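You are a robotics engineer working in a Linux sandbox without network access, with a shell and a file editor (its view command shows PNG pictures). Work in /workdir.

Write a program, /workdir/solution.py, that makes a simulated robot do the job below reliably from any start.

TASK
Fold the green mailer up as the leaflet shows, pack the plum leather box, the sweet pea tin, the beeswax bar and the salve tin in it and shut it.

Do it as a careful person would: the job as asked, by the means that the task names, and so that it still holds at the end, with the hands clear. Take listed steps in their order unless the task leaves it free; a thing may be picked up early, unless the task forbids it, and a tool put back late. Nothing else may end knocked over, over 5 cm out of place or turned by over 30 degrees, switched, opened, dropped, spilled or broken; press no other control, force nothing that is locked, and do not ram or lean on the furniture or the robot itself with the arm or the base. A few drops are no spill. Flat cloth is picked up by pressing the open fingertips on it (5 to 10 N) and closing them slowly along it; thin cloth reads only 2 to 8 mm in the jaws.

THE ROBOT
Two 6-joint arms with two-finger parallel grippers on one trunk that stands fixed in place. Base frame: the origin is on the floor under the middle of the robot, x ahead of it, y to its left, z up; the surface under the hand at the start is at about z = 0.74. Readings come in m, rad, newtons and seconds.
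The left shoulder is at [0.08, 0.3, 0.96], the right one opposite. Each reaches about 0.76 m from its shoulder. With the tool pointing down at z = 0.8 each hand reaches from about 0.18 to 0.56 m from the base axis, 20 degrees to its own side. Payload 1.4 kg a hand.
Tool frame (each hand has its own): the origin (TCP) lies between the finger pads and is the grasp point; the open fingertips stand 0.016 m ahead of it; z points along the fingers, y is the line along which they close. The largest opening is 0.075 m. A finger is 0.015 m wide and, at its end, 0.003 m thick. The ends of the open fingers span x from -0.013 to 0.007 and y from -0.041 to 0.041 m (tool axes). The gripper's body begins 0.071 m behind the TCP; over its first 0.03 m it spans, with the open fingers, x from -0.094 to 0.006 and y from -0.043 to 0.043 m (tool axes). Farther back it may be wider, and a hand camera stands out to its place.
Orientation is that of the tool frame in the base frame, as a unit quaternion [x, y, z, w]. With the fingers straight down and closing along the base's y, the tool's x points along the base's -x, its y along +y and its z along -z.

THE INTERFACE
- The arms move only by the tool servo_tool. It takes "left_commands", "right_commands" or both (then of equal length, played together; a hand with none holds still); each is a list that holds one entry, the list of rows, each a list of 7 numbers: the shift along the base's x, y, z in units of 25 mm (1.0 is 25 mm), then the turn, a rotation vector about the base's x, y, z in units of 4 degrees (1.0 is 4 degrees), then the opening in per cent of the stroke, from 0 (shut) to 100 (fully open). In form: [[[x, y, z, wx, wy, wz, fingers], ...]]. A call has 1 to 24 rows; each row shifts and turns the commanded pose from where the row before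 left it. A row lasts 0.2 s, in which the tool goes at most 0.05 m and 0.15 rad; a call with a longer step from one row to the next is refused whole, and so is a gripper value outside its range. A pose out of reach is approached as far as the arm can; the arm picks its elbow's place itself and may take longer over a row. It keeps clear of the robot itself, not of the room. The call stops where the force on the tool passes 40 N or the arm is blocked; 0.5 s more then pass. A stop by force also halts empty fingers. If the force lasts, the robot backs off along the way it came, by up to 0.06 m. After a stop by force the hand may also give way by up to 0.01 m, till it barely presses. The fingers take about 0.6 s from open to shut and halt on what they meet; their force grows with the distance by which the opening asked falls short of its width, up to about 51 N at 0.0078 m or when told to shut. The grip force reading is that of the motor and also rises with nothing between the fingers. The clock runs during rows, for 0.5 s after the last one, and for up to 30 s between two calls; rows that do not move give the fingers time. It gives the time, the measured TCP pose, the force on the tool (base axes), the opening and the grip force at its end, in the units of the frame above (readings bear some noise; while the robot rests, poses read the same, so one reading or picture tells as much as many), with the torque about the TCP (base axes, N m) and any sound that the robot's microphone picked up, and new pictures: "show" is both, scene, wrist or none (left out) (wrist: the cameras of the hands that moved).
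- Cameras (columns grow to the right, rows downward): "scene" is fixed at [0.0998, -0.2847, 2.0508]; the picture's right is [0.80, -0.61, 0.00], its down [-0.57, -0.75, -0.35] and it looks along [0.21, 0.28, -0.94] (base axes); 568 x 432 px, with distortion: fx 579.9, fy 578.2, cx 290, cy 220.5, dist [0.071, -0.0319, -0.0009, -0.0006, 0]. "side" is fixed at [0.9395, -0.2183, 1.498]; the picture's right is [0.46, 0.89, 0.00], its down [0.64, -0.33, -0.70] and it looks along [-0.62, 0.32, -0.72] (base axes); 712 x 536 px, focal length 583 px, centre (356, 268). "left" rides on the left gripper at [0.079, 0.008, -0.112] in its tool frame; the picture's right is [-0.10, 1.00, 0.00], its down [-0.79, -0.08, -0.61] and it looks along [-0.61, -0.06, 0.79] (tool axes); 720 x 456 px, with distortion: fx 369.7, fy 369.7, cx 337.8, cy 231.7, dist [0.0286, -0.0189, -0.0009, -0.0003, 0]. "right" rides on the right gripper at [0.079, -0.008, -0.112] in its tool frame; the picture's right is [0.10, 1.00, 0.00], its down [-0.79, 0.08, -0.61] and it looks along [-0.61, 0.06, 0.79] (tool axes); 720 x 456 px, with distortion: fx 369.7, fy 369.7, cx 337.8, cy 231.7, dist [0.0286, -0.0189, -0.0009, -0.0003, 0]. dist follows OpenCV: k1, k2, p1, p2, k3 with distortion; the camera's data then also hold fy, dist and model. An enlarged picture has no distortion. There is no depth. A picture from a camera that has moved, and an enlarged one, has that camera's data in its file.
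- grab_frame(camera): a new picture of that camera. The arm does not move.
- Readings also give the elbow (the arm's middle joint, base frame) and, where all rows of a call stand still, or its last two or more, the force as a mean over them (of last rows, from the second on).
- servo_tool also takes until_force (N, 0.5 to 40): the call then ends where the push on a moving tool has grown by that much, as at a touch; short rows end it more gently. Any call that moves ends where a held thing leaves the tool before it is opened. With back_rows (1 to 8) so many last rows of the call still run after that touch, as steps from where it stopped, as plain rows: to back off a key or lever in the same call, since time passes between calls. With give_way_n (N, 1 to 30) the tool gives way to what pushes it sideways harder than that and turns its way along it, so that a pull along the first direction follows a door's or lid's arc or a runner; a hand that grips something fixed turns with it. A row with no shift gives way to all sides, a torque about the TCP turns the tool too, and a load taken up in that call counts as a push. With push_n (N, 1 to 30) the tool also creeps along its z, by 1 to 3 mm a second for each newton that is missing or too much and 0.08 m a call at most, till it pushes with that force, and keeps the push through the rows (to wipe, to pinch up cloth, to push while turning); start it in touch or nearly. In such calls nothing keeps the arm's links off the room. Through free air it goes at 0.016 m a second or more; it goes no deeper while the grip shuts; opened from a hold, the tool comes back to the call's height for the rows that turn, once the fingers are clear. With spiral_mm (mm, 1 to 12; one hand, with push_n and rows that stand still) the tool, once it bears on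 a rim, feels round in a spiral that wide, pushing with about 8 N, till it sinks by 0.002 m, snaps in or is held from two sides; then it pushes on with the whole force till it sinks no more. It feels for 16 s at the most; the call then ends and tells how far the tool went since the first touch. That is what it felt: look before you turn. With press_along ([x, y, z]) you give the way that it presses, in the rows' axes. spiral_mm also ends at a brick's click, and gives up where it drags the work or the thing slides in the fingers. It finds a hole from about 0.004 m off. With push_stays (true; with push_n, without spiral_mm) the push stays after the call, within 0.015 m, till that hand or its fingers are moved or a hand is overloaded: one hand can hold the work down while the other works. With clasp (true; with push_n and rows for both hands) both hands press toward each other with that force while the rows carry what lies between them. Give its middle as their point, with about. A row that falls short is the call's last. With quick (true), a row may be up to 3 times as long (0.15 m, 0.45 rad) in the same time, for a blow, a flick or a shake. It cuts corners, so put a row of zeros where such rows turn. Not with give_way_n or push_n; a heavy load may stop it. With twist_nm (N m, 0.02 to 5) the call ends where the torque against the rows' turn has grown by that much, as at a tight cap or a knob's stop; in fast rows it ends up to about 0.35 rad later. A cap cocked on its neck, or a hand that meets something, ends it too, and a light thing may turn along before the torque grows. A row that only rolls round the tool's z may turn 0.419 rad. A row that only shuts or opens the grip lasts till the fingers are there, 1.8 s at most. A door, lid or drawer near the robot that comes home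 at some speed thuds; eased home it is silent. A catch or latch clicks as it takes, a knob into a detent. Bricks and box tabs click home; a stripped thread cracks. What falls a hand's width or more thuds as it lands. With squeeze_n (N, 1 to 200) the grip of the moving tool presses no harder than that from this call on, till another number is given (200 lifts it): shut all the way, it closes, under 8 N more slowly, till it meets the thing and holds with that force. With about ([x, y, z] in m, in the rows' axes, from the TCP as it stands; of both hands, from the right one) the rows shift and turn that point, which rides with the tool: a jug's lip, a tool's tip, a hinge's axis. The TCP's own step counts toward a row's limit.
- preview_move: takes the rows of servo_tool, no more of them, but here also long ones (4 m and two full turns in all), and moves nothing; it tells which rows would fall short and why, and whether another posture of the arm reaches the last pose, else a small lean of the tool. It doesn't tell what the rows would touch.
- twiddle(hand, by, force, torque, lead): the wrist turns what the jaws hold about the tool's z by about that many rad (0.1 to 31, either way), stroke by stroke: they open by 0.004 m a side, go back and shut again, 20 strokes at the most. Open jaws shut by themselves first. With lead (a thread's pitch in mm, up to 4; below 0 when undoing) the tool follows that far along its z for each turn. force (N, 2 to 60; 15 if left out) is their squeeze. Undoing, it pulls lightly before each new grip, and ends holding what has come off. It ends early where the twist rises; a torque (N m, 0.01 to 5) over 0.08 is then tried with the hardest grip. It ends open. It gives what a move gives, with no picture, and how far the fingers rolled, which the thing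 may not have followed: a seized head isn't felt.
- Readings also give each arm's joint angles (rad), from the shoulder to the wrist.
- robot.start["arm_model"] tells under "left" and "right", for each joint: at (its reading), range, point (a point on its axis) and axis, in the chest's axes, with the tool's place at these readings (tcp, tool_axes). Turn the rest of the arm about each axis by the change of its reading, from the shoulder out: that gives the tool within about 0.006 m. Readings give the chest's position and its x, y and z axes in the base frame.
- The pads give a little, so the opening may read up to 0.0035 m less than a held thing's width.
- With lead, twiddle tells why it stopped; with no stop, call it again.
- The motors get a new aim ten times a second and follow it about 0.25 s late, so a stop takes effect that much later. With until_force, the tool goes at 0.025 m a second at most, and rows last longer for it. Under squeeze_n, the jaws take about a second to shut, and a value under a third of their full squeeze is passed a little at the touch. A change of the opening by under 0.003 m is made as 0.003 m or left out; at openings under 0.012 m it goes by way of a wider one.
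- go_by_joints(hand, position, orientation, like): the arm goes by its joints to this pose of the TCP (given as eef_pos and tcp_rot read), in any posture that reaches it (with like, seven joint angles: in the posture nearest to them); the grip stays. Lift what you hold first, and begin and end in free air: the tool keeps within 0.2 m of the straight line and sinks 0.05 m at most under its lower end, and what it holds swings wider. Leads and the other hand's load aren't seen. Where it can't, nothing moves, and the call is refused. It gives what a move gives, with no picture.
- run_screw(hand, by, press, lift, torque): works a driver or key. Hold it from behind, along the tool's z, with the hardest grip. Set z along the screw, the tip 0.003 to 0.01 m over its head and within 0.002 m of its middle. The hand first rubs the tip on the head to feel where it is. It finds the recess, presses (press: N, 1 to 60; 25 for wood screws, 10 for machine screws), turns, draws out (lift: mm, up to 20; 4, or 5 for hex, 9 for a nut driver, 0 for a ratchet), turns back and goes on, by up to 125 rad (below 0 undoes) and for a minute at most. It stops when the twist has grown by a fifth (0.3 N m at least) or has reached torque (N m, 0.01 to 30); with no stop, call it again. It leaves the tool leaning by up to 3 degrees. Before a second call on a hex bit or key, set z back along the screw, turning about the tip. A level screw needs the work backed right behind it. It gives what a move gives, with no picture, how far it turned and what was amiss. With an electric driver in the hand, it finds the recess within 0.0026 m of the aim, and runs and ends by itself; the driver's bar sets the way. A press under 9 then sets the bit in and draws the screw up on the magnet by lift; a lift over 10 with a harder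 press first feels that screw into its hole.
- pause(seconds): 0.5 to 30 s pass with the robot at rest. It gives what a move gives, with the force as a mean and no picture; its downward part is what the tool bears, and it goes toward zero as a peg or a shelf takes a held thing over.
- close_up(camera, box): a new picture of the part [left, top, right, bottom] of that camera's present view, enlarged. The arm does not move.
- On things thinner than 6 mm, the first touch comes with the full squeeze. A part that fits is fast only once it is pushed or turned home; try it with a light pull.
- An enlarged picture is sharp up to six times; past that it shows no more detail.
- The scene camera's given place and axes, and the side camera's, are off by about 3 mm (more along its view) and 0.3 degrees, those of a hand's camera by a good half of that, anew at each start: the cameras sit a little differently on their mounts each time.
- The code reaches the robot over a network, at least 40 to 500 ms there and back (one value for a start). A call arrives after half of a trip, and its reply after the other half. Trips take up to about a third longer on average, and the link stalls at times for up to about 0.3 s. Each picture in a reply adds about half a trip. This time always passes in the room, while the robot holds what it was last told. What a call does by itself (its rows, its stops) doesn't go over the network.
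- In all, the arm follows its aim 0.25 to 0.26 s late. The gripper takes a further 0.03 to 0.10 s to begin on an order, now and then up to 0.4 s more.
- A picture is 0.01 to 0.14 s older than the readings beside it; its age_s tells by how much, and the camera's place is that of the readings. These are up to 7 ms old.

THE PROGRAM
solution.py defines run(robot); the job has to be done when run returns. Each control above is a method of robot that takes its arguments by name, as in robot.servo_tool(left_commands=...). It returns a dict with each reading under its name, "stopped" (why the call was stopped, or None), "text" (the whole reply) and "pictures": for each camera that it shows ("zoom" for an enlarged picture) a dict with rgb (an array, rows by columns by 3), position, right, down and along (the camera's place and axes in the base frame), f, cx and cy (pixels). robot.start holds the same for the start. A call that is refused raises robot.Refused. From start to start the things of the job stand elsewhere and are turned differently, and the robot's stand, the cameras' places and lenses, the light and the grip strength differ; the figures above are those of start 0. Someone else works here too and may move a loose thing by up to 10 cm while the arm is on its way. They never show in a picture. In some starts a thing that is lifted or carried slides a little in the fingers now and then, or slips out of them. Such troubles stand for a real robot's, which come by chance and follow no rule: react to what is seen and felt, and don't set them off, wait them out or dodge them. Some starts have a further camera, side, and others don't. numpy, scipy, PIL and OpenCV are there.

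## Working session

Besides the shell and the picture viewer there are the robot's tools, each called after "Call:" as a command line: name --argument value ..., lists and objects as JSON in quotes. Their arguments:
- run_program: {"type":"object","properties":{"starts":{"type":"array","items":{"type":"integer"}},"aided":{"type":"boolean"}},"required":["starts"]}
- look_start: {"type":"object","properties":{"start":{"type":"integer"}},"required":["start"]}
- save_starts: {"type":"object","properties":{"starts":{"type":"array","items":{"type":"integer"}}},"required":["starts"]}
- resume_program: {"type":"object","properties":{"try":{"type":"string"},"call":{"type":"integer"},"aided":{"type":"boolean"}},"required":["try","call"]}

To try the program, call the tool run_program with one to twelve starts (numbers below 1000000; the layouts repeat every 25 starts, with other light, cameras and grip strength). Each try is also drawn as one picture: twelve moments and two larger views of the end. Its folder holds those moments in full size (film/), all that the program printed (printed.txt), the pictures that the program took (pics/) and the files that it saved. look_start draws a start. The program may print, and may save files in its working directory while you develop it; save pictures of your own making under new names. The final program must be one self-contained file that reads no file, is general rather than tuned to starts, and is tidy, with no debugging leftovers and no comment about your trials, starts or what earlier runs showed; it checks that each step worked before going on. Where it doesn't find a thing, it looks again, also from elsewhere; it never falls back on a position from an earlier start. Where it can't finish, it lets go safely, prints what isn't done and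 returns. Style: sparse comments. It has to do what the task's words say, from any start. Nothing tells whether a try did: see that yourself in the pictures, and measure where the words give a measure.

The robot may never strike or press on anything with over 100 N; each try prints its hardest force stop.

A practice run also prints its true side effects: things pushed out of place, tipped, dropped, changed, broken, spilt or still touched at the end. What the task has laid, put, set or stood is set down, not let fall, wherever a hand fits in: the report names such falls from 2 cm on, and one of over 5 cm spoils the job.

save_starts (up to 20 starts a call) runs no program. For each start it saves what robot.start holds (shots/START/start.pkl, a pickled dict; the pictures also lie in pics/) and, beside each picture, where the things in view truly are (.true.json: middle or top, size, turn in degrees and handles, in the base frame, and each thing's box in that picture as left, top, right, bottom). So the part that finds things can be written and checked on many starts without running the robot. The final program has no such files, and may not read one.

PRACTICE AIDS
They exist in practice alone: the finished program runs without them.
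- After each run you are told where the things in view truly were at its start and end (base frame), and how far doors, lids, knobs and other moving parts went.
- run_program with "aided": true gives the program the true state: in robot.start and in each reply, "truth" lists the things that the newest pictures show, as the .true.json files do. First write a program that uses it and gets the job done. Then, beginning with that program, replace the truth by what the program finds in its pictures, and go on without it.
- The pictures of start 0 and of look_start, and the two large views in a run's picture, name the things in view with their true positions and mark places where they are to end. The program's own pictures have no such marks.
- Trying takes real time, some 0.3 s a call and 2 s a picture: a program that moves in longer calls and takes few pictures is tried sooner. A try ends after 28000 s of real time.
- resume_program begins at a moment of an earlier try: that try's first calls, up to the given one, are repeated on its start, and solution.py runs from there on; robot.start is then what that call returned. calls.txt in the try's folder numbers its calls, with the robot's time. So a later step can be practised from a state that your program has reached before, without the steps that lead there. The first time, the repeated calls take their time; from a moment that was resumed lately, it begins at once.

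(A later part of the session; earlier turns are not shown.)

Call:
run_program --starts '[200,201,204,208,210,213,217,220,215,223,205,211]' --aided true

```text
start 200: the program ran to its end; ended at 1120 s after 579 calls; force stops 0; side effects: none; picture: runs/050_start200/film.png
truly, at the start (base frame, m): green mailer middle [0.307, 0.091, 0.741], turned -65.0 degrees; plum leather box middle [0.274, -0.234, 0.749], turned 180.0 degrees; green mailer inside top [0.311, 0.093, 0.743], turned -65.0 degrees; sweet pea tin middle [0.347, 0.413, 0.748], turned -140.0 degrees; beeswax bar middle [0.235, 0.408, 0.748], turned -164.0 degrees; salve tin middle [0.429, -0.227, 0.749], turned 118.0 degrees; green mailer left back ear middle [0.341, 0.255, 0.741], turned to 0.0 degrees (shut 90.0, open 0.0); green mailer left outer wall middle [0.248, 0.221, 0.741], turned to 0.0 degrees (shut 90.0, open 0.0); green mailer left wall top middle [0.232, 0.255, 0.741], turned to 0.0 degrees (shut 90.0, open 0.0); green mailer left inner wall middle [0.217, 0.289, 0.741], turned to 0.0 degrees (shut 90.0, open 0.0); green mailer back wall middle [0.399, 0.133, 0.741], turned to -0.0 degrees (shut 90.0, open 0.0); green mailer left lid wing middle [0.439, 0.286, 0.741], turned to 0.0 degrees (shut 90.0, open 0.0); green mailer right front ear middle [0.273, -0.073, 0.741], turned to -0.0 degrees (shut 90.0, open 0.0); green mailer front wall middle [0.216, 0.05, 0.741], turned to 0.0 degrees (shut 90.0, open 0.0); green mailer right outer wall middle [0.366, -0.038, 0.741], turned to 0.0 degrees (shut 90.0, open 0.0); green mailer left front ear middle [0.161, 0.173, 0.741], turned to -0.0 degrees (shut 90.0, open 0.0)
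truly, at the end (base frame, m): green mailer middle [0.397, -0.004, 0.741], turned -94.0 degrees; plum leather box middle [0.391, -0.071, 0.752], turned 177.0 degrees; sweet pea tin middle [0.363, 0.006, 0.751], turned -94.0 degrees; beeswax bar middle [0.399, 0.067, 0.751], turned 176.0 degrees; salve tin middle [0.43, -0.002, 0.752], turned 143.0 degrees; green mailer left back ear middle [0.44, 0.098, 0.774], turned to 89.6 degrees (shut 90.0, open 0.0); green mailer lid middle [0.397, -0.004, 0.807], turned to 91.2 degrees (shut 90.0, open 0.0); green mailer back wall middle [0.463, -0.009, 0.776], turned to 90.9 degrees (shut 90.0, open 0.0); green mailer left inner wall middle [0.404, 0.097, 0.776], turned to 90.6 degrees (shut 90.0, open 0.0); green mailer left lid wing middle [0.404, 0.092, 0.782], turned to 91.1 degrees (shut 90.0, open 0.0); green mailer left outer wall middle [0.404, 0.104, 0.776], turned to 89.6 degrees (shut 90.0, open 0.0); green mailer left wall top middle [0.404, 0.101, 0.81], turned to 88.8 degrees (shut 90.0, open 0.0); green mailer right wall top middle [0.39, -0.109, 0.81], turned to 89.1 degrees (shut 90.0, open 0.0); green mailer tuck flap middle [0.333, 0.0, 0.774], turned to 88.4 degrees (shut 90.0, open 0.0); green mailer front wall middle [0.33, 0.0, 0.775], turned to 89.3 degrees (shut 90.0, open 0.0); green mailer right lid wing middle [0.391, -0.099, 0.782], turned to 93.4 degrees (shut 90.0, open 0.0)
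truly, parts that move: green mailer left back ear turns from 90 (shut) to 0 (open) degrees: 0 at the start, -13 to 154.6 on the way, 89.6 at the end; green mailer left outer wall turns from 90 (shut) to 0 (open) degrees: 0 at the start, -5.2 to 90.3 on the way, 89.6 at the end; green mailer left wall top turns from 90 (shut) to 0 (open) degrees: 0 at the start, 0 to 96.4 on the way, 88.8 at the end; green mailer left inner wall turns from 90 (shut) to 0 (open) degrees: 0 at the start, -0.1 to 108.5 on the way, 90.6 at the end; green mailer back wall turns from 90 (shut) to 0 (open) degrees: -0 at the start, -0 to 143.9 on the way, 90.9 at the end; green mailer left lid wing turns from 90 (shut) to 0 (open) degrees: 0 at the start, -1.2 to 165 on the way, 91.1 at the end; green mailer right front ear turns from 90 (shut) to 0 (open) degrees: -0 at the start, -0 to 161.3 on the way, 89.6 at the end; green mailer front wall turns from 90 (shut) to 0 (open) degrees: 0 at the start, 0 to 89.5 on the way, 89.3 at the end

start 201: the program ran to its end; ended at 1005 s after 560 calls; force stops 0; side effects: none; picture: runs/050_start201/film.png
truly, at the start (base frame, m): green mailer middle [0.306, 0.019, 0.741], turned -115.0 degrees; plum leather box middle [0.306, -0.288, 0.749], turned 147.0 degrees; green mailer inside top [0.309, 0.017, 0.743], turned -115.0 degrees; sweet pea tin middle [0.523, 0.296, 0.748], turned 126.0 degrees; beeswax bar middle [0.272, 0.287, 0.748], turned 133.0 degrees; salve tin middle [0.419, -0.253, 0.749], turned -115.0 degrees; green mailer right back ear middle [0.34, -0.145, 0.741], turned to 0.0 degrees (shut 90.0, open 0.0); green mailer right outer wall middle [0.246, -0.111, 0.741], turned to 0.0 degrees (shut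 90.0, open 0.0); green mailer right wall top middle [0.231, -0.145, 0.741], turned to 0.0 degrees (shut 90.0, open 0.0); green mailer right inner wall middle [0.216, -0.178, 0.741], turned to 0.0 degrees (shut 90.0, open 0.0); green mailer right lid wing middle [0.437, -0.176, 0.741], turned to 0.0 degrees (shut 90.0, open 0.0); green mailer back wall middle [0.397, -0.023, 0.741], turned to -0.0 degrees (shut 90.0, open 0.0); green mailer left outer wall middle [0.365, 0.148, 0.741], turned to 0.0 degrees (shut 90.0, open 0.0); green mailer left front ear middle [0.271, 0.183, 0.741], turned to -0.0 degrees (shut 90.0, open 0.0); green mailer right front ear middle [0.159, -0.063, 0.741], turned to -0.0 degrees (shut 90.0, open 0.0); green mailer left wall top middle [0.38, 0.182, 0.741], turned to 0.0 degrees (shut 90.0, open 0.0)
truly, at the end (base frame, m): green mailer middle [0.384, 0.014, 0.741], turned -90.0 degrees; plum leather box middle [0.385, -0.05, 0.752], turned -175.0 degrees; green mailer inside top [0.388, 0.014, 0.743], turned -90.0 degrees; sweet pea tin middle [0.354, 0.026, 0.751], turned 89.0 degrees; beeswax bar middle [0.39, 0.091, 0.751], turned 178.0 degrees; salve tin middle [0.409, 0.022, 0.752], turned -35.0 degrees; green mailer left wall top middle [0.384, 0.119, 0.81], turned to 89.4 degrees (shut 90.0, open 0.0); green mailer left front ear middle [0.347, 0.119, 0.775], turned to 89.6 degrees (shut 90.0, open 0.0); green mailer left outer wall middle [0.384, 0.123, 0.776], turned to 89.6 degrees (shut 90.0, open 0.0); green mailer left lid wing middle [0.384, 0.112, 0.782], turned to 89.1 degrees (shut 90.0, open 0.0); green mailer left inner wall middle [0.384, 0.116, 0.776], turned to 90.0 degrees (shut 90.0, open 0.0); green mailer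 right wall top middle [0.385, -0.091, 0.81], turned to 89.5 degrees (shut 90.0, open 0.0); green mailer left back ear middle [0.42, 0.119, 0.774], turned to 89.6 degrees (shut 90.0, open 0.0); green mailer right front ear middle [0.348, -0.091, 0.775], turned to 89.6 degrees (shut 90.0, open 0.0); green mailer right outer wall middle [0.385, -0.094, 0.776], turned to 89.6 degrees (shut 90.0, open 0.0); green mailer right inner wall middle [0.385, -0.087, 0.776], turned to 89.9 degrees (shut 90.0, open 0.0)
truly, parts that move: green mailer right back ear turns from 90 (shut) to 0 (open) degrees: 0 at the start, -11.1 to 164.1 on the way, 89.6 at the end; green mailer right outer wall turns from 90 (shut) to 0 (open) degrees: 0 at the start, 0 to 90.3 on the way, 89.6 at the end; green mailer right wall top turns from 90 (shut) to 0 (open) degrees: 0 at the start, -0.5 to 96.5 on the way, 89.5 at the end; green mailer right inner wall turns from 90 (shut) to 0 (open) degrees: 0 at the start, -0.4 to 109.4 on the way, 89.9 at the end; green mailer right lid wing turns from 90 (shut) to 0 (open) degrees: 0 at the start, 0 to 166.9 on the way, 93.2 at the end; green mailer back wall turns from 90 (shut) to 0 (open) degrees: -0 at the start, -0 to 143.1 on the way, 91.1 at the end; green mailer left outer wall turns from 90 (shut) to 0 (open) degrees: 0 at the start, -5 to 90.3 on the way, 89.6 at the end; green mailer left front ear turns from 90 (shut) to 0 (open) degrees: -0 at the start, -0 to 163.4 on the way, 89.6 at the end
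Could not pack item 3 of 4 at this try: the salve tin has moved

start 204: the program ran to its end; ended at 527 s after 312 calls; force stops 0; side effects: none; picture: runs/050_start204/film.png
truly, at the start (base frame, m): green mailer middle [0.302, -0.008, 0.741], turned -94.0 degrees; plum leather box middle [0.213, -0.353, 0.749], turned -156.0 degrees; green mailer inside top [0.306, -0.008, 0.743], turned -94.0 degrees; sweet pea tin middle [0.552, 0.236, 0.748], turned -67.0 degrees; beeswax bar middle [0.294, 0.314, 0.748], turned -131.0 degrees; salve tin middle [0.347, -0.422, 0.749], turned -24.0 degrees; green mailer left outer wall middle [0.312, 0.134, 0.741], turned to 0.0 degrees (shut 90.0, open 0.0); green mailer left wall top middle [0.314, 0.171, 0.741], turned to 0.0 degrees (shut 90.0, open 0.0); green mailer left back ear middle [0.41, 0.12, 0.741], turned to 0.0 degrees (shut 90.0, open 0.0); green mailer left front ear middle [0.212, 0.133, 0.741], turned to -0.0 degrees (shut 90.0, open 0.0); green mailer left inner wall middle [0.317, 0.208, 0.741], turned to 0.0 degrees (shut 90.0, open 0.0); green mailer back wall middle [0.402, -0.015, 0.741], turned to -0.0 degrees (shut 90.0, open 0.0); green mailer right outer wall middle [0.292, -0.15, 0.741], turned to 0.0 degrees (shut 90.0, open 0.0); green mailer right wall top middle [0.289, -0.187, 0.741], turned to 0.0 degrees (shut 90.0, open 0.0); green mailer front wall middle [0.202, -0.001, 0.741], turned to 0.0 degrees (shut 90.0, open 0.0); green mailer right inner wall middle [0.287, -0.224, 0.741], turned to 0.0 degrees (shut 90.0, open 0.0)
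truly, at the end (base frame, m): green mailer middle [0.388, -0.018, 0.741], turned -84.0 degrees; plum leather box middle [0.213, -0.353, 0.749], turned -156.0 degrees; green mailer inside top [0.392, -0.018, 0.743], turned -84.0 degrees; sweet pea tin middle [0.552, 0.236, 0.748], turned -67.0 degrees; beeswax bar middle [0.294, 0.314, 0.748], turned -131.0 degrees; salve tin middle [0.347, -0.422, 0.749], turned -24.0 degrees; green mailer left inner wall middle [0.371, 0.146, 0.794], turned to 1.4 degrees (shut 90.0, open 0.0); green mailer right inner wall middle [0.409, -0.234, 0.742], turned to -0.0 degrees (shut 90.0, open 0.0); green mailer right front ear middle [0.336, -0.13, 0.786], turned to 87.9 degrees (shut 90.0, open 0.0); green mailer left wall top middle [0.37, 0.155, 0.759], turned to 90.7 degrees (shut 90.0, open 0.0); green mailer right wall top middle [0.406, -0.197, 0.742], turned to 0.0 degrees (shut 90.0, open 0.0); green mailer right outer wall middle [0.402, -0.16, 0.742], turned to 0.1 degrees (shut 90.0, open 0.0); green mailer left lid wing middle [0.481, 0.114, 0.87], turned to 0.3 degrees (shut 90.0, open 0.0); green mailer left outer wall middle [0.373, 0.123, 0.748], turned to 11.7 degrees (shut 90.0, open 0.0); green mailer left front ear middle [0.315, 0.081, 0.786], turned to 88.2 degrees (shut 90.0, open 0.0); green mailer right lid wing middle [0.505, -0.13, 0.87], turned to 0.5 degrees (shut 90.0, open 0.0)
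truly, parts that move: green mailer left outer wall turns from 90 (shut) to 0 (open) degrees: 0 at the start, -5 to 55.4 on the way, 11.7 at the end; green mailer left wall top turns from 90 (shut) to 0 (open) degrees: 0 at the start, 0 to 156.4 on the way, 90.7 at the end; green mailer left back ear turns from 90 (shut) to 0 (open) degrees: 0 at the start, -11.4 to 167.7 on the way, 87.9 at the end; green mailer left front ear turns from 90 (shut) to 0 (open) degrees: -0 at the start, -0 to 167 on the way, 88.2 at the end; green mailer left inner wall turns from 90 (shut) to 0 (open) degrees: 0 at the start, -2.2 to 14.1 on the way, 1.4 at the end; green mailer back wall turns from 90 (shut) to 0 (open) degrees: -0 at the start, -0 to 143.1 on the way, 72.8 at the end; green mailer right outer wall turns from 90 (shut) to 0 (open) degrees: 0 at the start, -4.2 to 5.1 on the way, 0.1 at the end; green mailer right wall top turns from 90 (shut) to 0 (open) degrees: 0 at the start, 0 to 3.3 on the way, 0 at the end

start 208: the program ran to its end; ended at 956 s after 575 calls; force stops 0; side effects: none; picture: runs/050_start208/film.png
truly, at the start (base frame, m): green mailer middle [0.434, -0.129, 0.741], turned -101.0 degrees; plum leather box middle [0.402, -0.475, 0.749], turned 125.0 degrees; green mailer inside top [0.437, -0.13, 0.743], turned -101.0 degrees; sweet pea tin middle [0.533, 0.19, 0.748], turned 30.0 degrees; beeswax bar middle [0.443, 0.182, 0.748], turned 116.0 degrees; salve tin middle [0.609, -0.376, 0.749], turned 17.0 degrees; green mailer right front ear middle [0.311, -0.243, 0.741], turned to -0.0 degrees (shut 90.0, open 0.0); green mailer right outer wall middle [0.407, -0.269, 0.741], turned to 0.0 degrees (shut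 90.0, open 0.0); green mailer right wall top middle [0.4, -0.306, 0.741], turned to 0.0 degrees (shut 90.0, open 0.0); green mailer right inner wall middle [0.393, -0.342, 0.741], turned to 0.0 degrees (shut 90.0, open 0.0); green mailer front wall middle [0.335, -0.11, 0.741], turned to 0.0 degrees (shut 90.0, open 0.0); green mailer right back ear middle [0.506, -0.28, 0.741], turned to 0.0 degrees (shut 90.0, open 0.0); green mailer back wall middle [0.532, -0.148, 0.741], turned to -0.0 degrees (shut 90.0, open 0.0); green mailer left front ear middle [0.361, 0.022, 0.741], turned to -0.0 degrees (shut 90.0, open 0.0); green mailer right lid wing middle [0.608, -0.287, 0.741], turned to 0.0 degrees (shut 90.0, open 0.0); green mailer left outer wall middle [0.46, 0.011, 0.741], turned to 0.0 degrees (shut 90.0, open 0.0)
truly, at the end (base frame, m): green mailer middle [0.406, -0.005, 0.741], turned -85.0 degrees; plum leather box middle [0.408, -0.073, 0.752], turned -174.0 degrees; green mailer inside top [0.41, -0.005, 0.743], turned -85.0 degrees; sweet pea tin middle [0.377, -0.001, 0.751], turned 95.0 degrees; beeswax bar middle [0.397, 0.064, 0.751], turned -175.0 degrees; salve tin middle [0.44, 0.003, 0.752], turned 83.0 degrees; green mailer right lid wing middle [0.412, -0.102, 0.828], turned to 89.7 degrees (shut 90.0, open 0.0); green mailer left lid wing middle [0.395, 0.09, 0.828], turned to 92.9 degrees (shut 90.0, open 0.0); green mailer right wall top middle [0.416, -0.11, 0.81], turned to 89.5 degrees (shut 90.0, open 0.0); green mailer left wall top middle [0.397, 0.099, 0.81], turned to 89.1 degrees (shut 90.0, open 0.0); green mailer right front ear middle [0.38, -0.113, 0.774], turned to 89.6 degrees (shut 90.0, open 0.0); green mailer left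 front ear middle [0.361, 0.096, 0.774], turned to 89.6 degrees (shut 90.0, open 0.0); green mailer left outer wall middle [0.397, 0.103, 0.776], turned to 89.6 degrees (shut 90.0, open 0.0); green mailer right outer wall middle [0.416, -0.113, 0.776], turned to 89.6 degrees (shut 90.0, open 0.0); green mailer right inner wall middle [0.415, -0.106, 0.776], turned to 89.9 degrees (shut 90.0, open 0.0); green mailer left inner wall middle [0.397, 0.096, 0.776], turned to 90.3 degrees (shut 90.0, open 0.0)
truly, parts that move: green mailer right front ear turns from 90 (shut) to 0 (open) degrees: -0 at the start, -0.1 to 164.2 on the way, 89.6 at the end; green mailer right outer wall turns from 90 (shut) to 0 (open) degrees: 0 at the start, -7.1 to 89.9 on the way, 89.6 at the end; green mailer right wall top turns from 90 (shut) to 0 (open) degrees: 0 at the start, 0 to 96.1 on the way, 89.5 at the end; green mailer right inner wall turns from 90 (shut) to 0 (open) degrees: 0 at the start, -0.1 to 109.3 on the way, 89.9 at the end; green mailer front wall turns from 90 (shut) to 0 (open) degrees: 0 at the start, 0 to 91.1 on the way, 90.7 at the end; green mailer right back ear turns from 90 (shut) to 0 (open) degrees: 0 at the start, -15.5 to 157.9 on the way, 89.6 at the end; green mailer back wall turns from 90 (shut) to 0 (open) degrees: -0 at the start, -0 to 145.1 on the way, 91.1 at the end; green mailer left front ear turns from 90 (shut) to 0 (open) degrees: -0 at the start, -0 to 162.2 on the way, 89.6 at the end

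start 210: the program ran to its end; ended at 1117 s after 623 calls; force stops 0; side effects: none; picture: runs/050_start210/film.png
truly, at the start (base frame, m): green mailer middle [0.371, -0.09, 0.741], turned -104.0 degrees; plum leather box middle [0.44, -0.481, 0.749], turned -40.0 degrees; green mailer inside top [0.375, -0.09, 0.743], turned -104.0 degrees; sweet pea tin middle [0.535, 0.183, 0.748], turned -166.0 degrees; beeswax bar middle [0.29, 0.164, 0.748], turned 141.0 degrees; salve tin middle [0.643, -0.333, 0.749], turned 92.0 degrees; green mailer left front ear middle [0.306, 0.065, 0.741], turned to -0.0 degrees (shut 90.0, open 0.0); green mailer right wall top middle [0.328, -0.264, 0.741], turned to 0.0 degrees (shut 90.0, open 0.0); green mailer right outer wall middle [0.337, -0.228, 0.741], turned to 0.0 degrees (shut 90.0, open 0.0); green mailer right inner wall middle [0.32, -0.3, 0.741], turned to 0.0 degrees (shut 90.0, open 0.0); green mailer right front ear middle [0.243, -0.197, 0.741], turned to -0.0 degrees (shut 90.0, open 0.0); green mailer front wall middle [0.273, -0.066, 0.741], turned to 0.0 degrees (shut 90.0, open 0.0); green mailer left outer wall middle [0.405, 0.049, 0.741], turned to 0.0 degrees (shut 90.0, open 0.0); green mailer right back ear middle [0.435, -0.244, 0.741], turned to 0.0 degrees (shut 90.0, open 0.0); green mailer left wall top middle [0.413, 0.085, 0.741], turned to 0.0 degrees (shut 90.0, open 0.0); green mailer left inner wall middle [0.422, 0.121, 0.741], turned to 0.0 degrees (shut 90.0, open 0.0)
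truly, at the end (base frame, m): green mailer middle [0.431, -0.038, 0.741], turned -74.0 degrees; green mailer inside top [0.435, -0.037, 0.743], turned -74.0 degrees; sweet pea tin middle [0.414, -0.029, 0.751], turned -67.0 degrees; beeswax bar middle [0.437, 0.046, 0.751], turned -164.0 degrees; salve tin middle [0.467, -0.016, 0.752], turned 155.0 degrees; green mailer left back ear middle [0.436, 0.073, 0.774], turned to 89.6 degrees (shut 90.0, open 0.0); green mailer back wall middle [0.494, -0.019, 0.776], turned to 90.8 degrees (shut 90.0, open 0.0); green mailer left inner wall middle [0.402, 0.059, 0.776], turned to 89.9 degrees (shut 90.0, open 0.0); green mailer left outer wall middle [0.4, 0.066, 0.776], turned to 89.6 degrees (shut 90.0, open 0.0); green mailer left lid wing middle [0.401, 0.054, 0.789], turned to 90.2 degrees (shut 90.0, open 0.0); green mailer left wall top middle [0.401, 0.063, 0.81], turned to 89.5 degrees (shut 90.0, open 0.0); green mailer left front ear middle [0.366, 0.052, 0.774], turned to 89.6 degrees (shut 90.0, open 0.0); green mailer lid middle [0.432, -0.038, 0.814], turned to 85.1 degrees (shut 90.0, open 0.0); green mailer tuck flap middle [0.37, -0.056, 0.788], turned to 94.3 degrees (shut 90.0, open 0.0); green mailer front wall middle [0.367, -0.057, 0.775], turned to 89.9 degrees (shut 90.0, open 0.0); green mailer right back ear middle [0.495, -0.129, 0.774], turned to 89.6 degrees (shut 90.0, open 0.0)
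truly, parts that move: green mailer left front ear turns from 90 (shut) to 0 (open) degrees: -0 at the start, -0 to 166.3 on the way, 89.6 at the end; green mailer right wall top turns from 90 (shut) to 0 (open) degrees: 0 at the start, -0.1 to 96.6 on the way, 88.3 at the end; green mailer right outer wall turns from 90 (shut) to 0 (open) degrees: 0 at the start, -4.9 to 90.1 on the way, 89.6 at the end; green mailer right inner wall turns from 90 (shut) to 0 (open) degrees: 0 at the start, -0.1 to 108.4 on the way, 91 at the end; green mailer right front ear turns from 90 (shut) to 0 (open) degrees: -0 at the start, -0 to 165.6 on the way, 89.6 at the end; green mailer front wall turns from 90 (shut) to 0 (open) degrees: 0 at the start, 0 to 91.1 on the way, 89.9 at the end; green mailer left outer wall turns from 90 (shut) to 0 (open) degrees: 0 at the start, -1.4 to 90.4 on the way, 89.6 at the end; green mailer right back ear turns from 90 (shut) to 0 (open) degrees: 0 at the start, -10.3 to 158.8 on the way, 89.6 at the end
Could not pack item 3 of 4 at this try: the salve tin is not where it was

start 213: the program ran to its end; ended at 1021 s after 578 calls; force stops 0; side effects: none; picture: runs/050_start213/film.png
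truly, at the start (base frame, m): green mailer middle [0.386, -0.133, 0.741], turned -71.0 degrees; plum leather box middle [0.335, -0.445, 0.749], turned 85.0 degrees; green mailer inside top [0.39, -0.132, 0.743], turned -71.0 degrees; sweet pea tin middle [0.613, 0.162, 0.748], turned 88.0 degrees; beeswax bar middle [0.403, 0.175, 0.748], turned -133.0 degrees; salve tin middle [0.268, -0.351, 0.749], turned 166.0 degrees; green mailer right front ear middle [0.337, -0.293, 0.741], turned to -0.0 degrees (shut 90.0, open 0.0); green mailer left wall top middle [0.327, 0.037, 0.741], turned to 0.0 degrees (shut 90.0, open 0.0); green mailer left inner wall middle [0.315, 0.071, 0.741], turned to 0.0 degrees (shut 90.0, open 0.0); green mailer left front ear middle [0.248, -0.039, 0.741], turned to -0.0 degrees (shut 90.0, open 0.0); green mailer left outer wall middle [0.34, 0.001, 0.741], turned to 0.0 degrees (shut 90.0, open 0.0); green mailer front wall middle [0.292, -0.166, 0.741], turned to 0.0 degrees (shut 90.0, open 0.0); green mailer right outer wall middle [0.433, -0.268, 0.741], turned to 0.0 degrees (shut 90.0, open 0.0); green mailer right wall top middle [0.446, -0.303, 0.741], turned to 0.0 degrees (shut 90.0, open 0.0); green mailer left back ear middle [0.436, 0.027, 0.741], turned to 0.0 degrees (shut 90.0, open 0.0); green mailer right inner wall middle [0.458, -0.338, 0.741], turned to 0.0 degrees (shut 90.0, open 0.0)
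truly, at the end (base frame, m): green mailer middle [0.401, -0.008, 0.741], turned -91.0 degrees; plum leather box middle [0.396, -0.074, 0.752], turned 179.0 degrees; green mailer inside top [0.405, -0.009, 0.743], turned -91.0 degrees; sweet pea tin middle [0.375, 0.0, 0.751], turned 87.0 degrees; beeswax bar middle [0.401, 0.061, 0.751], turned -5.0 degrees; salve tin middle [0.427, -0.003, 0.752], turned -122.0 degrees; green mailer right wall top middle [0.399, -0.114, 0.81], turned to 89.6 degrees (shut 90.0, open 0.0); green mailer right front ear middle [0.362, -0.113, 0.775], turned to 89.6 degrees (shut 90.0, open 0.0); green mailer left wall top middle [0.403, 0.097, 0.81], turned to 88.5 degrees (shut 90.0, open 0.0); green mailer right outer wall middle [0.399, -0.117, 0.776], turned to 89.6 degrees (shut 90.0, open 0.0); green mailer left front ear middle [0.366, 0.097, 0.775], turned to 89.6 degrees (shut 90.0, open 0.0); green mailer right inner wall middle [0.399, -0.11, 0.776], turned to 89.8 degrees (shut 90.0, open 0.0); green mailer right lid wing middle [0.399, -0.104, 0.782], turned to 92.9 degrees (shut 90.0, open 0.0); green mailer left outer wall middle [0.403, 0.1, 0.776], turned to 89.6 degrees (shut 90.0, open 0.0); green mailer left inner wall middle [0.403, 0.093, 0.776], turned to 90.9 degrees (shut 90.0, open 0.0); green mailer right back ear middle [0.435, -0.114, 0.774], turned to 89.6 degrees (shut 90.0, open 0.0)
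truly, parts that move: green mailer right front ear turns from 90 (shut) to 0 (open) degrees: -0 at the start, -0 to 166.2 on the way, 89.6 at the end; green mailer left wall top turns from 90 (shut) to 0 (open) degrees: 0 at the start, 0 to 95.3 on the way, 88.5 at the end; green mailer left inner wall turns from 90 (shut) to 0 (open) degrees: 0 at the start, -0.4 to 110.5 on the way, 90.9 at the end; green mailer left front ear turns from 90 (shut) to 0 (open) degrees: -0 at the start, -0 to 167.2 on the way, 89.6 at the end; green mailer left outer wall turns from 90 (shut) to 0 (open) degrees: 0 at the start, -3.1 to 90.4 on the way, 89.6 at the end; green mailer front wall turns from 90 (shut) to 0 (open) degrees: 0 at the start, 0 to 89.5 on the way, 89.2 at the end; green mailer right outer wall turns from 90 (shut) to 0 (open) degrees: 0 at the start, -0.1 to 90 on the way, 89.6 at the end; green mailer right wall top turns from 90 (shut) to 0 (open) degrees: 0 at the start, 0 to 96.4 on the way, 89.6 at the end
Could not move the beeswax bar aside at this try: the grip missed the beeswax bar
Could not move the beeswax bar aside at this try: the beeswax bar has moved
Could not pack item 4 of 4 at this try: the sweet pea tin has moved
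Could not pack item 4 of 4 at this try: the sweet pea tin has moved

start 217: the program ran to its end; ended at 972 s after 531 calls; force stops 0; side effects: none; picture: runs/050_start217/film.png
truly, at the start (base frame, m): green mailer middle [0.42, 0.08, 0.741], turned -64.0 degrees; plum leather box middle [0.465, -0.302, 0.749], turned -110.0 degrees; green mailer inside top [0.424, 0.081, 0.743], turned -64.0 degrees; sweet pea tin middle [0.675, 0.404, 0.748], turned -44.0 degrees; beeswax bar middle [0.471, 0.453, 0.748], turned 63.0 degrees; salve tin middle [0.699, -0.109, 0.749], turned 145.0 degrees; leaflet middle [0.471, -0.6, 0.873], turned 90.0 degrees; green mailer left inner wall middle [0.326, 0.274, 0.741], turned to 0.0 degrees (shut 90.0, open 0.0); green mailer left wall top middle [0.342, 0.241, 0.741], turned to 0.0 degrees (shut 90.0, open 0.0); green mailer left outer wall middle [0.358, 0.208, 0.741], turned to 0.0 degrees (shut 90.0, open 0.0); green mailer right front ear middle [0.39, -0.085, 0.741], turned to -0.0 degrees (shut 90.0, open 0.0); green mailer left back ear middle [0.45, 0.244, 0.741], turned to 0.0 degrees (shut 90.0, open 0.0); follower disc middle [0.65, -0.41, 0.753], turned 90.0 degrees; green mailer left front ear middle [0.272, 0.158, 0.741], turned to -0.0 degrees (shut 90.0, open 0.0); pusher block middle [0.65, -0.31, 0.76], turned 90.0 degrees; green mailer right inner wall middle [0.515, -0.115, 0.741], turned to 0.0 degrees (shut 90.0, open 0.0)
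truly, at the end (base frame, m): green mailer middle [0.407, 0.002, 0.741], turned -91.0 degrees; plum leather box middle [0.408, -0.063, 0.752], turned -4.0 degrees; green mailer inside top [0.411, 0.002, 0.743], turned -91.0 degrees; sweet pea tin middle [0.386, 0.014, 0.751], turned -91.0 degrees; beeswax bar middle [0.408, 0.075, 0.751], turned -2.0 degrees; salve tin middle [0.443, 0.008, 0.752], turned 128.0 degrees; green mailer left wall top middle [0.409, 0.107, 0.81], turned to 89.8 degrees (shut 90.0, open 0.0); green mailer right wall top middle [0.405, -0.103, 0.81], turned to 89.7 degrees (shut 90.0, open 0.0); green mailer left front ear middle [0.372, 0.108, 0.775], turned to 89.6 degrees (shut 90.0, open 0.0); green mailer right front ear middle [0.368, -0.102, 0.775], turned to 89.6 degrees (shut 90.0, open 0.0); green mailer left outer wall middle [0.409, 0.111, 0.776], turned to 89.6 degrees (shut 90.0, open 0.0); green mailer right outer wall middle [0.405, -0.106, 0.776], turned to 89.6 degrees (shut 90.0, open 0.0); green mailer left lid wing middle [0.409, 0.1, 0.782], turned to 89.1 degrees (shut 90.0, open 0.0); green mailer left inner wall middle [0.409, 0.104, 0.776], turned to 89.6 degrees (shut 90.0, open 0.0); green mailer right inner wall middle [0.405, -0.099, 0.776], turned to 89.7 degrees (shut 90.0, open 0.0); green mailer right lid wing middle [0.405, -0.092, 0.782], turned to 97.1 degrees (shut 90.0, open 0.0)
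truly, parts that move: green mailer left inner wall turns from 90 (shut) to 0 (open) degrees: 0 at the start, -0.2 to 110 on the way, 89.6 at the end; green mailer left wall top turns from 90 (shut) to 0 (open) degrees: 0 at the start, 0 to 96 on the way, 89.8 at the end; green mailer left outer wall turns from 90 (shut) to 0 (open) degrees: 0 at the start, -3.2 to 90.3 on the way, 89.6 at the end; green mailer right front ear turns from 90 (shut) to 0 (open) degrees: -0 at the start, -0 to 165 on the way, 89.6 at the end; green mailer left back ear turns from 90 (shut) to 0 (open) degrees: 0 at the start, -12.2 to 154.4 on the way, 89.6 at the end; green mailer left front ear turns from 90 (shut) to 0 (open) degrees: -0 at the start, -0 to 165.2 on the way, 89.6 at the end; green mailer right inner wall turns from 90 (shut) to 0 (open) degrees: 0 at the start, -0.1 to 110.7 on the way, 89.7 at the end; green mailer right wall top turns from 90 (shut) to 0 (open) degrees: 0 at the start, -0.1 to 98.4 on the way, 89.7 at the end

start 220: the program ran to its end; ended at 1134 s after 544 calls; force stops 0; side effects: none; picture: runs/050_start220/film.png
truly, at the start (base frame, m): green mailer middle [0.453, 0.027, 0.741], turned -63.0 degrees; plum leather box middle [0.472, -0.316, 0.749], turned 73.0 degrees; green mailer inside top [0.457, 0.029, 0.743], turned -63.0 degrees; sweet pea tin middle [0.46, 0.293, 0.748], turned 156.0 degrees; beeswax bar middle [0.312, 0.328, 0.748], turned -78.0 degrees; salve tin middle [0.633, -0.238, 0.749], turned 56.0 degrees; green mailer left front ear middle [0.304, 0.103, 0.741], turned to -0.0 degrees (shut 90.0, open 0.0); green mailer left wall top middle [0.372, 0.188, 0.741], turned to 0.0 degrees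 (shut 90.0, open 0.0); green mailer left outer wall middle [0.389, 0.155, 0.741], turned to 0.0 degrees (shut 90.0, open 0.0); green mailer left inner wall middle [0.355, 0.221, 0.741], turned to 0.0 degrees (shut 90.0, open 0.0); green mailer front wall middle [0.364, -0.018, 0.741], turned to 0.0 degrees (shut 90.0, open 0.0); green mailer right front ear middle [0.426, -0.138, 0.741], turned to -0.0 degrees (shut 90.0, open 0.0); green mailer left back ear middle [0.48, 0.193, 0.741], turned to 0.0 degrees (shut 90.0, open 0.0); green mailer back wall middle [0.543, 0.073, 0.741], turned to -0.0 degrees (shut 90.0, open 0.0); green mailer right outer wall middle [0.518, -0.1, 0.741], turned to 0.0 degrees (shut 90.0, open 0.0); green mailer right wall top middle [0.535, -0.133, 0.741], turned to 0.0 degrees (shut 90.0, open 0.0)
truly, at the end (base frame, m): green mailer middle [0.322, 0.036, 0.808], turned -151.0 degrees; green mailer inside top [0.323, 0.034, 0.804], turned -151.0 degrees; sweet pea tin middle [0.36, 0.045, 0.773], turned -58.0 degrees; beeswax bar middle [0.416, 0.025, 0.751], turned 119.0 degrees; salve tin middle [0.315, 0.019, 0.766], turned 29.0 degrees; green mailer right lid wing middle [0.304, -0.128, 0.767], turned to 93.5 degrees (shut 90.0, open 0.0); green mailer tuck flap middle [0.423, -0.145, 0.771], turned to 71.6 degrees (shut 90.0, open 0.0); green mailer right wall top middle [0.263, -0.075, 0.808], turned to 89.1 degrees (shut 90.0, open 0.0); green mailer right front ear middle [0.246, -0.044, 0.845], turned to 89.6 degrees (shut 90.0, open 0.0); green mailer left front ear middle [0.43, 0.058, 0.845], turned to 89.6 degrees (shut 90.0, open 0.0); green mailer right outer wall middle [0.244, -0.047, 0.808], turned to 89.6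 degrees (shut 90.0, open 0.0); green mailer right inner wall middle [0.25, -0.044, 0.808], turned to 90.3 degrees (shut 90.0, open 0.0); green mailer left outer wall middle [0.434, 0.059, 0.808], turned to 89.6 degrees (shut 90.0, open 0.0); green mailer left inner wall middle [0.427, 0.055, 0.808], turned to 89.7 degrees (shut 90.0, open 0.0); green mailer front wall middle [0.339, 0.006, 0.875], turned to 89.6 degrees (shut 90.0, open 0.0); green mailer lid middle [0.387, -0.08, 0.741], turned to -0.0 degrees (shut 90.0, open 0.0)
truly, parts that move: green mailer left front ear turns from 90 (shut) to 0 (open) degrees: -0 at the start, -0 to 162.7 on the way, 89.6 at the end; green mailer left wall top turns from 90 (shut) to 0 (open) degrees: 0 at the start, 0 to 98.5 on the way, 89.7 at the end; green mailer left outer wall turns from 90 (shut) to 0 (open) degrees: 0 at the start, 0 to 90.3 on the way, 89.6 at the end; green mailer left inner wall turns from 90 (shut) to 0 (open) degrees: 0 at the start, 0 to 106.2 on the way, 89.7 at the end; green mailer front wall turns from 90 (shut) to 0 (open) degrees: 0 at the start, 0 to 89.6 on the way, 89.6 at the end; green mailer right front ear turns from 90 (shut) to 0 (open) degrees: -0 at the start, -0 to 168.1 on the way, 89.6 at the end; green mailer left back ear turns from 90 (shut) to 0 (open) degrees: 0 at the start, -13.1 to 169.4 on the way, 89.6 at the end; green mailer back wall turns from 90 (shut) to 0 (open) degrees: -0 at the start, -0 to 144 on the way, 89.9 at the end
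Could not pack item 1 of 4 at this try: the plum leather box has moved
Could not shut the lid at this try: the mailer has moved
Could not shut the lid at this try: the mailer has moved
Could not press the lid home at this try: there is no clear way for the hands
Could not fold the tuck at this try: the grip missed the side wall
Could not fold the tuck at this try: the mailer has moved
Could not fold the tuck at this try: no hand can get at the side wall
Could not shift the mailer at this try: no hand can get at the side wall
Could not shift the mailer at this try: no hand can get at the side wall
Could not shift the mailer at this try: no hand can get at the side wall
Could not shift the mailer at this try: no hand can get at the side wall
Could not shift the mailer at this try: no hand can get at the side wall

start 215: the program ran to its end; ended at 1162 s after 529 calls; force stops 0; side effects: gift box flap is still touched; picture: runs/050_start215/film.png
truly, at the start (base frame, m): green mailer middle [0.312, 0.016, 0.741], turned -66.0 degrees; plum leather box middle [0.332, -0.308, 0.749], turned -46.0 degrees; green mailer inside top [0.316, 0.018, 0.743], turned -66.0 degrees; sweet pea tin middle [0.444, 0.334, 0.748], turned -162.0 degrees; beeswax bar middle [0.338, 0.315, 0.748], turned 115.0 degrees; salve tin middle [0.437, -0.263, 0.749], turned -106.0 degrees; green mailer left back ear middle [0.349, 0.18, 0.741], turned to 0.0 degrees (shut 90.0, open 0.0); green mailer left outer wall middle [0.255, 0.147, 0.741], turned to 0.0 degrees (shut 90.0, open 0.0); green mailer left lid wing middle [0.446, 0.209, 0.741], turned to 0.0 degrees (shut 90.0, open 0.0); green mailer left wall top middle [0.24, 0.181, 0.741], turned to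 0.0 degrees (shut 90.0, open 0.0); green mailer left inner wall middle [0.225, 0.215, 0.741], turned to 0.0 degrees (shut 90.0, open 0.0); green mailer back wall middle [0.404, 0.057, 0.741], turned to -0.0 degrees (shut 90.0, open 0.0); green mailer right front ear middle [0.276, -0.147, 0.741], turned to -0.0 degrees (shut 90.0, open 0.0); green mailer right outer wall middle [0.369, -0.114, 0.741], turned to 0.0 degrees (shut 90.0, open 0.0); green mailer right wall top middle [0.385, -0.148, 0.741], turned to 0.0 degrees (shut 90.0, open 0.0); green mailer lid middle [0.495, 0.097, 0.741], turned to -0.0 degrees (shut 90.0, open 0.0)
truly, at the end (base frame, m): green mailer middle [0.28, -0.014, 0.741], turned -93.0 degrees; plum leather box middle [0.28, -0.084, 0.752], turned 0.0 degrees; green mailer inside top [0.284, -0.014, 0.743], turned -93.0 degrees; sweet pea tin middle [0.247, -0.004, 0.751], turned 87.0 degrees; beeswax bar middle [0.285, 0.064, 0.751], turned 177.0 degrees; salve tin middle [0.318, -0.011, 0.752], turned -63.0 degrees; green mailer tuck flap middle [0.282, -0.014, 0.938], turned to 67.9 degrees (shut 90.0, open 0.0); green mailer lid middle [0.329, -0.016, 0.872], turned to 15.2 degrees (shut 90.0, open 0.0); green mailer left lid wing middle [0.309, 0.083, 0.867], turned to 88.6 degrees (shut 90.0, open 0.0); green mailer right lid wing middle [0.299, -0.11, 0.867], turned to 94.0 degrees (shut 90.0, open 0.0); green mailer left wall top middle [0.285, 0.091, 0.81], turned to 89.5 degrees (shut 90.0, open 0.0); green mailer back wall middle [0.346, -0.017, 0.776], turned to 90.0 degrees (shut 90.0, open 0.0); green mailer left back ear middle [0.321, 0.09, 0.774], turned to 89.6 degrees (shut 90.0, open 0.0); green mailer left inner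 wall middle [0.284, 0.088, 0.776], turned to 89.9 degrees (shut 90.0, open 0.0); green mailer front wall middle [0.213, -0.01, 0.775], turned to 90.2 degrees (shut 90.0, open 0.0); green mailer left outer wall middle [0.285, 0.095, 0.776], turned to 89.6 degrees (shut 90.0, open 0.0)
truly, parts that move: green mailer left back ear turns from 90 (shut) to 0 (open) degrees: 0 at the start, -13.9 to 166.6 on the way, 89.6 at the end; green mailer left outer wall turns from 90 (shut) to 0 (open) degrees: 0 at the start, -0.8 to 90.3 on the way, 89.6 at the end; green mailer left lid wing turns from 90 (shut) to 0 (open) degrees: 0 at the start, 0 to 161.8 on the way, 88.6 at the end; green mailer left wall top turns from 90 (shut) to 0 (open) degrees: 0 at the start, 0 to 98.4 on the way, 89.5 at the end; green mailer left inner wall turns from 90 (shut) to 0 (open) degrees: 0 at the start, 0 to 107.3 on the way, 89.9 at the end; green mailer back wall turns from 90 (shut) to 0 (open) degrees: -0 at the start, -0 to 143.2 on the way, 90 at the end; green mailer right front ear turns from 90 (shut) to 0 (open) degrees: -0 at the start, -0 to 169.7 on the way, 89.6 at the end; green mailer right outer wall turns from 90 (shut) to 0 (open) degrees: 0 at the start, 0 to 90.3 on the way, 89.6 at the end

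start 223: the program ran to its end; ended at 1068 s after 643 calls; force stops 0; side effects: none; picture: runs/050_start223/film.png
truly, at the start (base frame, m): green mailer middle [0.35, 0.087, 0.741], turned -113.0 degrees; plum leather box middle [0.422, -0.288, 0.749], turned -22.0 degrees; green mailer inside top [0.354, 0.086, 0.743], turned -113.0 degrees; sweet pea tin middle [0.537, 0.405, 0.748], turned 7.0 degrees; beeswax bar middle [0.303, 0.323, 0.748], turned -151.0 degrees; salve tin middle [0.27, -0.224, 0.749], turned -103.0 degrees; green mailer left front ear middle [0.311, 0.25, 0.741], turned to -0.0 degrees (shut 90.0, open 0.0); green mailer left outer wall middle [0.406, 0.219, 0.741], turned to 0.0 degrees (shut 90.0, open 0.0); green mailer left wall top middle [0.42, 0.253, 0.741], turned to 0.0 degrees (shut 90.0, open 0.0); green mailer front wall middle [0.258, 0.126, 0.741], turned to 0.0 degrees (shut 90.0, open 0.0); green mailer left inner wall middle [0.434, 0.287, 0.741], turned to 0.0 degrees (shut 90.0, open 0.0); green mailer right wall top middle [0.281, -0.079, 0.741], turned to 0.0 degrees (shut 90.0, open 0.0); green mailer right outer wall middle [0.295, -0.044, 0.741], turned to 0.0 degrees (shut 90.0, open 0.0); green mailer right inner wall middle [0.267, -0.113, 0.741], turned to 0.0 degrees (shut 90.0, open 0.0); green mailer right front ear middle [0.207, 0.001, 0.741], turned to -0.0 degrees (shut 90.0, open 0.0); green mailer left back ear middle [0.494, 0.173, 0.741], turned to 0.0 degrees (shut 90.0, open 0.0)
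truly, at the end (base frame, m): green mailer middle [0.396, -0.002, 0.741], turned -85.0 degrees; plum leather box middle [0.398, -0.069, 0.752], turned 5.0 degrees; green mailer inside top [0.4, -0.001, 0.743], turned -85.0 degrees; sweet pea tin middle [0.367, 0.006, 0.751], turned -85.0 degrees; beeswax bar middle [0.393, 0.07, 0.751], turned -175.0 degrees; salve tin middle [0.429, 0.007, 0.752], turned -82.0 degrees; green mailer right wall top middle [0.405, -0.106, 0.81], turned to 90.1 degrees (shut 90.0, open 0.0); green mailer left wall top middle [0.388, 0.103, 0.81], turned to 88.8 degrees (shut 90.0, open 0.0); green mailer right front ear middle [0.368, -0.109, 0.775], turned to 89.6 degrees (shut 90.0, open 0.0); green mailer left front ear middle [0.351, 0.1, 0.775], turned to 89.6 degrees (shut 90.0, open 0.0); green mailer right outer wall middle [0.405, -0.11, 0.776], turned to 89.6 degrees (shut 90.0, open 0.0); green mailer left outer wall middle [0.388, 0.107, 0.776], turned to 89.6 degrees (shut 90.0, open 0.0); green mailer right inner wall middle [0.404, -0.103, 0.776], turned to 89.3 degrees (shut 90.0, open 0.0); green mailer right lid wing middle [0.404, -0.098, 0.782], turned to 90.7 degrees (shut 90.0, open 0.0); green mailer left inner wall middle [0.388, 0.099, 0.776], turned to 90.6 degrees (shut 90.0, open 0.0); green mailer left lid wing middle [0.388, 0.095, 0.782], turned to 89.8 degrees (shut 90.0, open 0.0)
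truly, parts that move: green mailer left front ear turns from 90 (shut) to 0 (open) degrees: -0 at the start, -0 to 171.4 on the way, 89.6 at the end; green mailer left outer wall turns from 90 (shut) to 0 (open) degrees: 0 at the start, -2.8 to 90.3 on the way, 89.6 at the end; green mailer left wall top turns from 90 (shut) to 0 (open) degrees: 0 at the start, 0 to 95.8 on the way, 88.8 at the end; green mailer front wall turns from 90 (shut) to 0 (open) degrees: 0 at the start, 0 to 89.5 on the way, 89.2 at the end; green mailer left inner wall turns from 90 (shut) to 0 (open) degrees: 0 at the start, -0.1 to 110 on the way, 90.6 at the end; green mailer right wall top turns from 90 (shut) to 0 (open) degrees: 0 at the start, 0 to 98.2 on the way, 90.1 at the end; green mailer right outer wall turns from 90 (shut) to 0 (open) degrees: 0 at the start, 0 to 90.4 on the way, 89.6 at the end; green mailer right inner wall turns from 90 (shut) to 0 (open) degrees: 0 at the start, -0.2 to 103.1 on the way, 89.3 at the end
Could not pack item 1 of 4 at this try: a hand was held up (stopped in row 6 (right hand): the held thing left the tool; the commanded pose is now the measured one)
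Could not pack item 3 of 4 at this try: a hand was held up (stopped in row 6 (left hand): the held thing left the tool; the commanded pose is now the measured one)
Could not pack item 3 of 4 at this try: a hand was held up (stopped in row 6 (left hand): the held thing left the tool; the commanded pose is now the measured one)

start 205: the program ran to its end; ended at 988 s after 584 calls; force stops 0; side effects: none; picture: runs/050_start205/film.png
truly, at the start (base frame, m): green mailer middle [0.435, -0.029, 0.741], turned -87.0 degrees; plum leather box middle [0.317, -0.266, 0.749], turned 168.0 degrees; green mailer inside top [0.439, -0.029, 0.743], turned -87.0 degrees; sweet pea tin middle [0.622, 0.295, 0.748], turned -74.0 degrees; beeswax bar middle [0.33, 0.32, 0.748], turned 165.0 degrees; salve tin middle [0.59, -0.34, 0.749], turned -118.0 degrees; green mailer right front ear middle [0.343, -0.169, 0.741], turned to -0.0 degrees (shut 90.0, open 0.0); green mailer left inner wall middle [0.423, 0.187, 0.741], turned to 0.0 degrees (shut 90.0, open 0.0); green mailer left wall top middle [0.425, 0.15, 0.741], turned to 0.0 degrees (shut 90.0, open 0.0); green mailer left front ear middle [0.329, 0.1, 0.741], turned to -0.0 degrees (shut 90.0, open 0.0); green mailer right outer wall middle [0.442, -0.172, 0.741], turned to 0.0 degrees (shut 90.0, open 0.0); green mailer left outer wall middle [0.427, 0.113, 0.741], turned to 0.0 degrees (shut 90.0, open 0.0); green mailer right wall top middle [0.444, -0.209, 0.741], turned to 0.0 degrees (shut 90.0, open 0.0); green mailer right inner wall middle [0.446, -0.246, 0.741], turned to 0.0 degrees (shut 90.0, open 0.0); green mailer front wall middle [0.335, -0.035, 0.741], turned to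 0.0 degrees (shut 90.0, open 0.0); green mailer left back ear middle [0.527, 0.111, 0.741], turned to 0.0 degrees (shut 90.0, open 0.0)
truly, at the end (base frame, m): green mailer middle [0.364, 0.001, 0.741], turned -90.0 degrees; plum leather box middle [0.366, -0.068, 0.752], turned -180.0 degrees; green mailer inside top [0.368, 0.001, 0.743], turned -90.0 degrees; sweet pea tin middle [0.34, 0.006, 0.751], turned -91.0 degrees; beeswax bar middle [0.372, 0.072, 0.751], turned 177.0 degrees; salve tin middle [0.396, 0.005, 0.752], turned -45.0 degrees; green mailer left wall top middle [0.364, 0.106, 0.81], turned to 87.3 degrees (shut 90.0, open 0.0); green mailer right wall top middle [0.363, -0.105, 0.81], turned to 90.1 degrees (shut 90.0, open 0.0); green mailer left front ear middle [0.327, 0.106, 0.775], turned to 89.6 degrees (shut 90.0, open 0.0); green mailer right front ear middle [0.327, -0.104, 0.775], turned to 89.6 degrees (shut 90.0, open 0.0); green mailer left outer wall middle [0.364, 0.109, 0.776], turned to 89.6 degrees (shut 90.0, open 0.0); green mailer right outer wall middle [0.363, -0.108, 0.776], turned to 89.6 degrees (shut 90.0, open 0.0); green mailer left inner wall middle [0.364, 0.102, 0.776], turned to 92.1 degrees (shut 90.0, open 0.0); green mailer right inner wall middle [0.363, -0.101, 0.776], turned to 89.3 degrees (shut 90.0, open 0.0); green mailer left lid wing middle [0.364, 0.096, 0.782], turned to 93.1 degrees (shut 90.0, open 0.0); green mailer right lid wing middle [0.364, -0.095, 0.782], turned to 93.5 degrees (shut 90.0, open 0.0)
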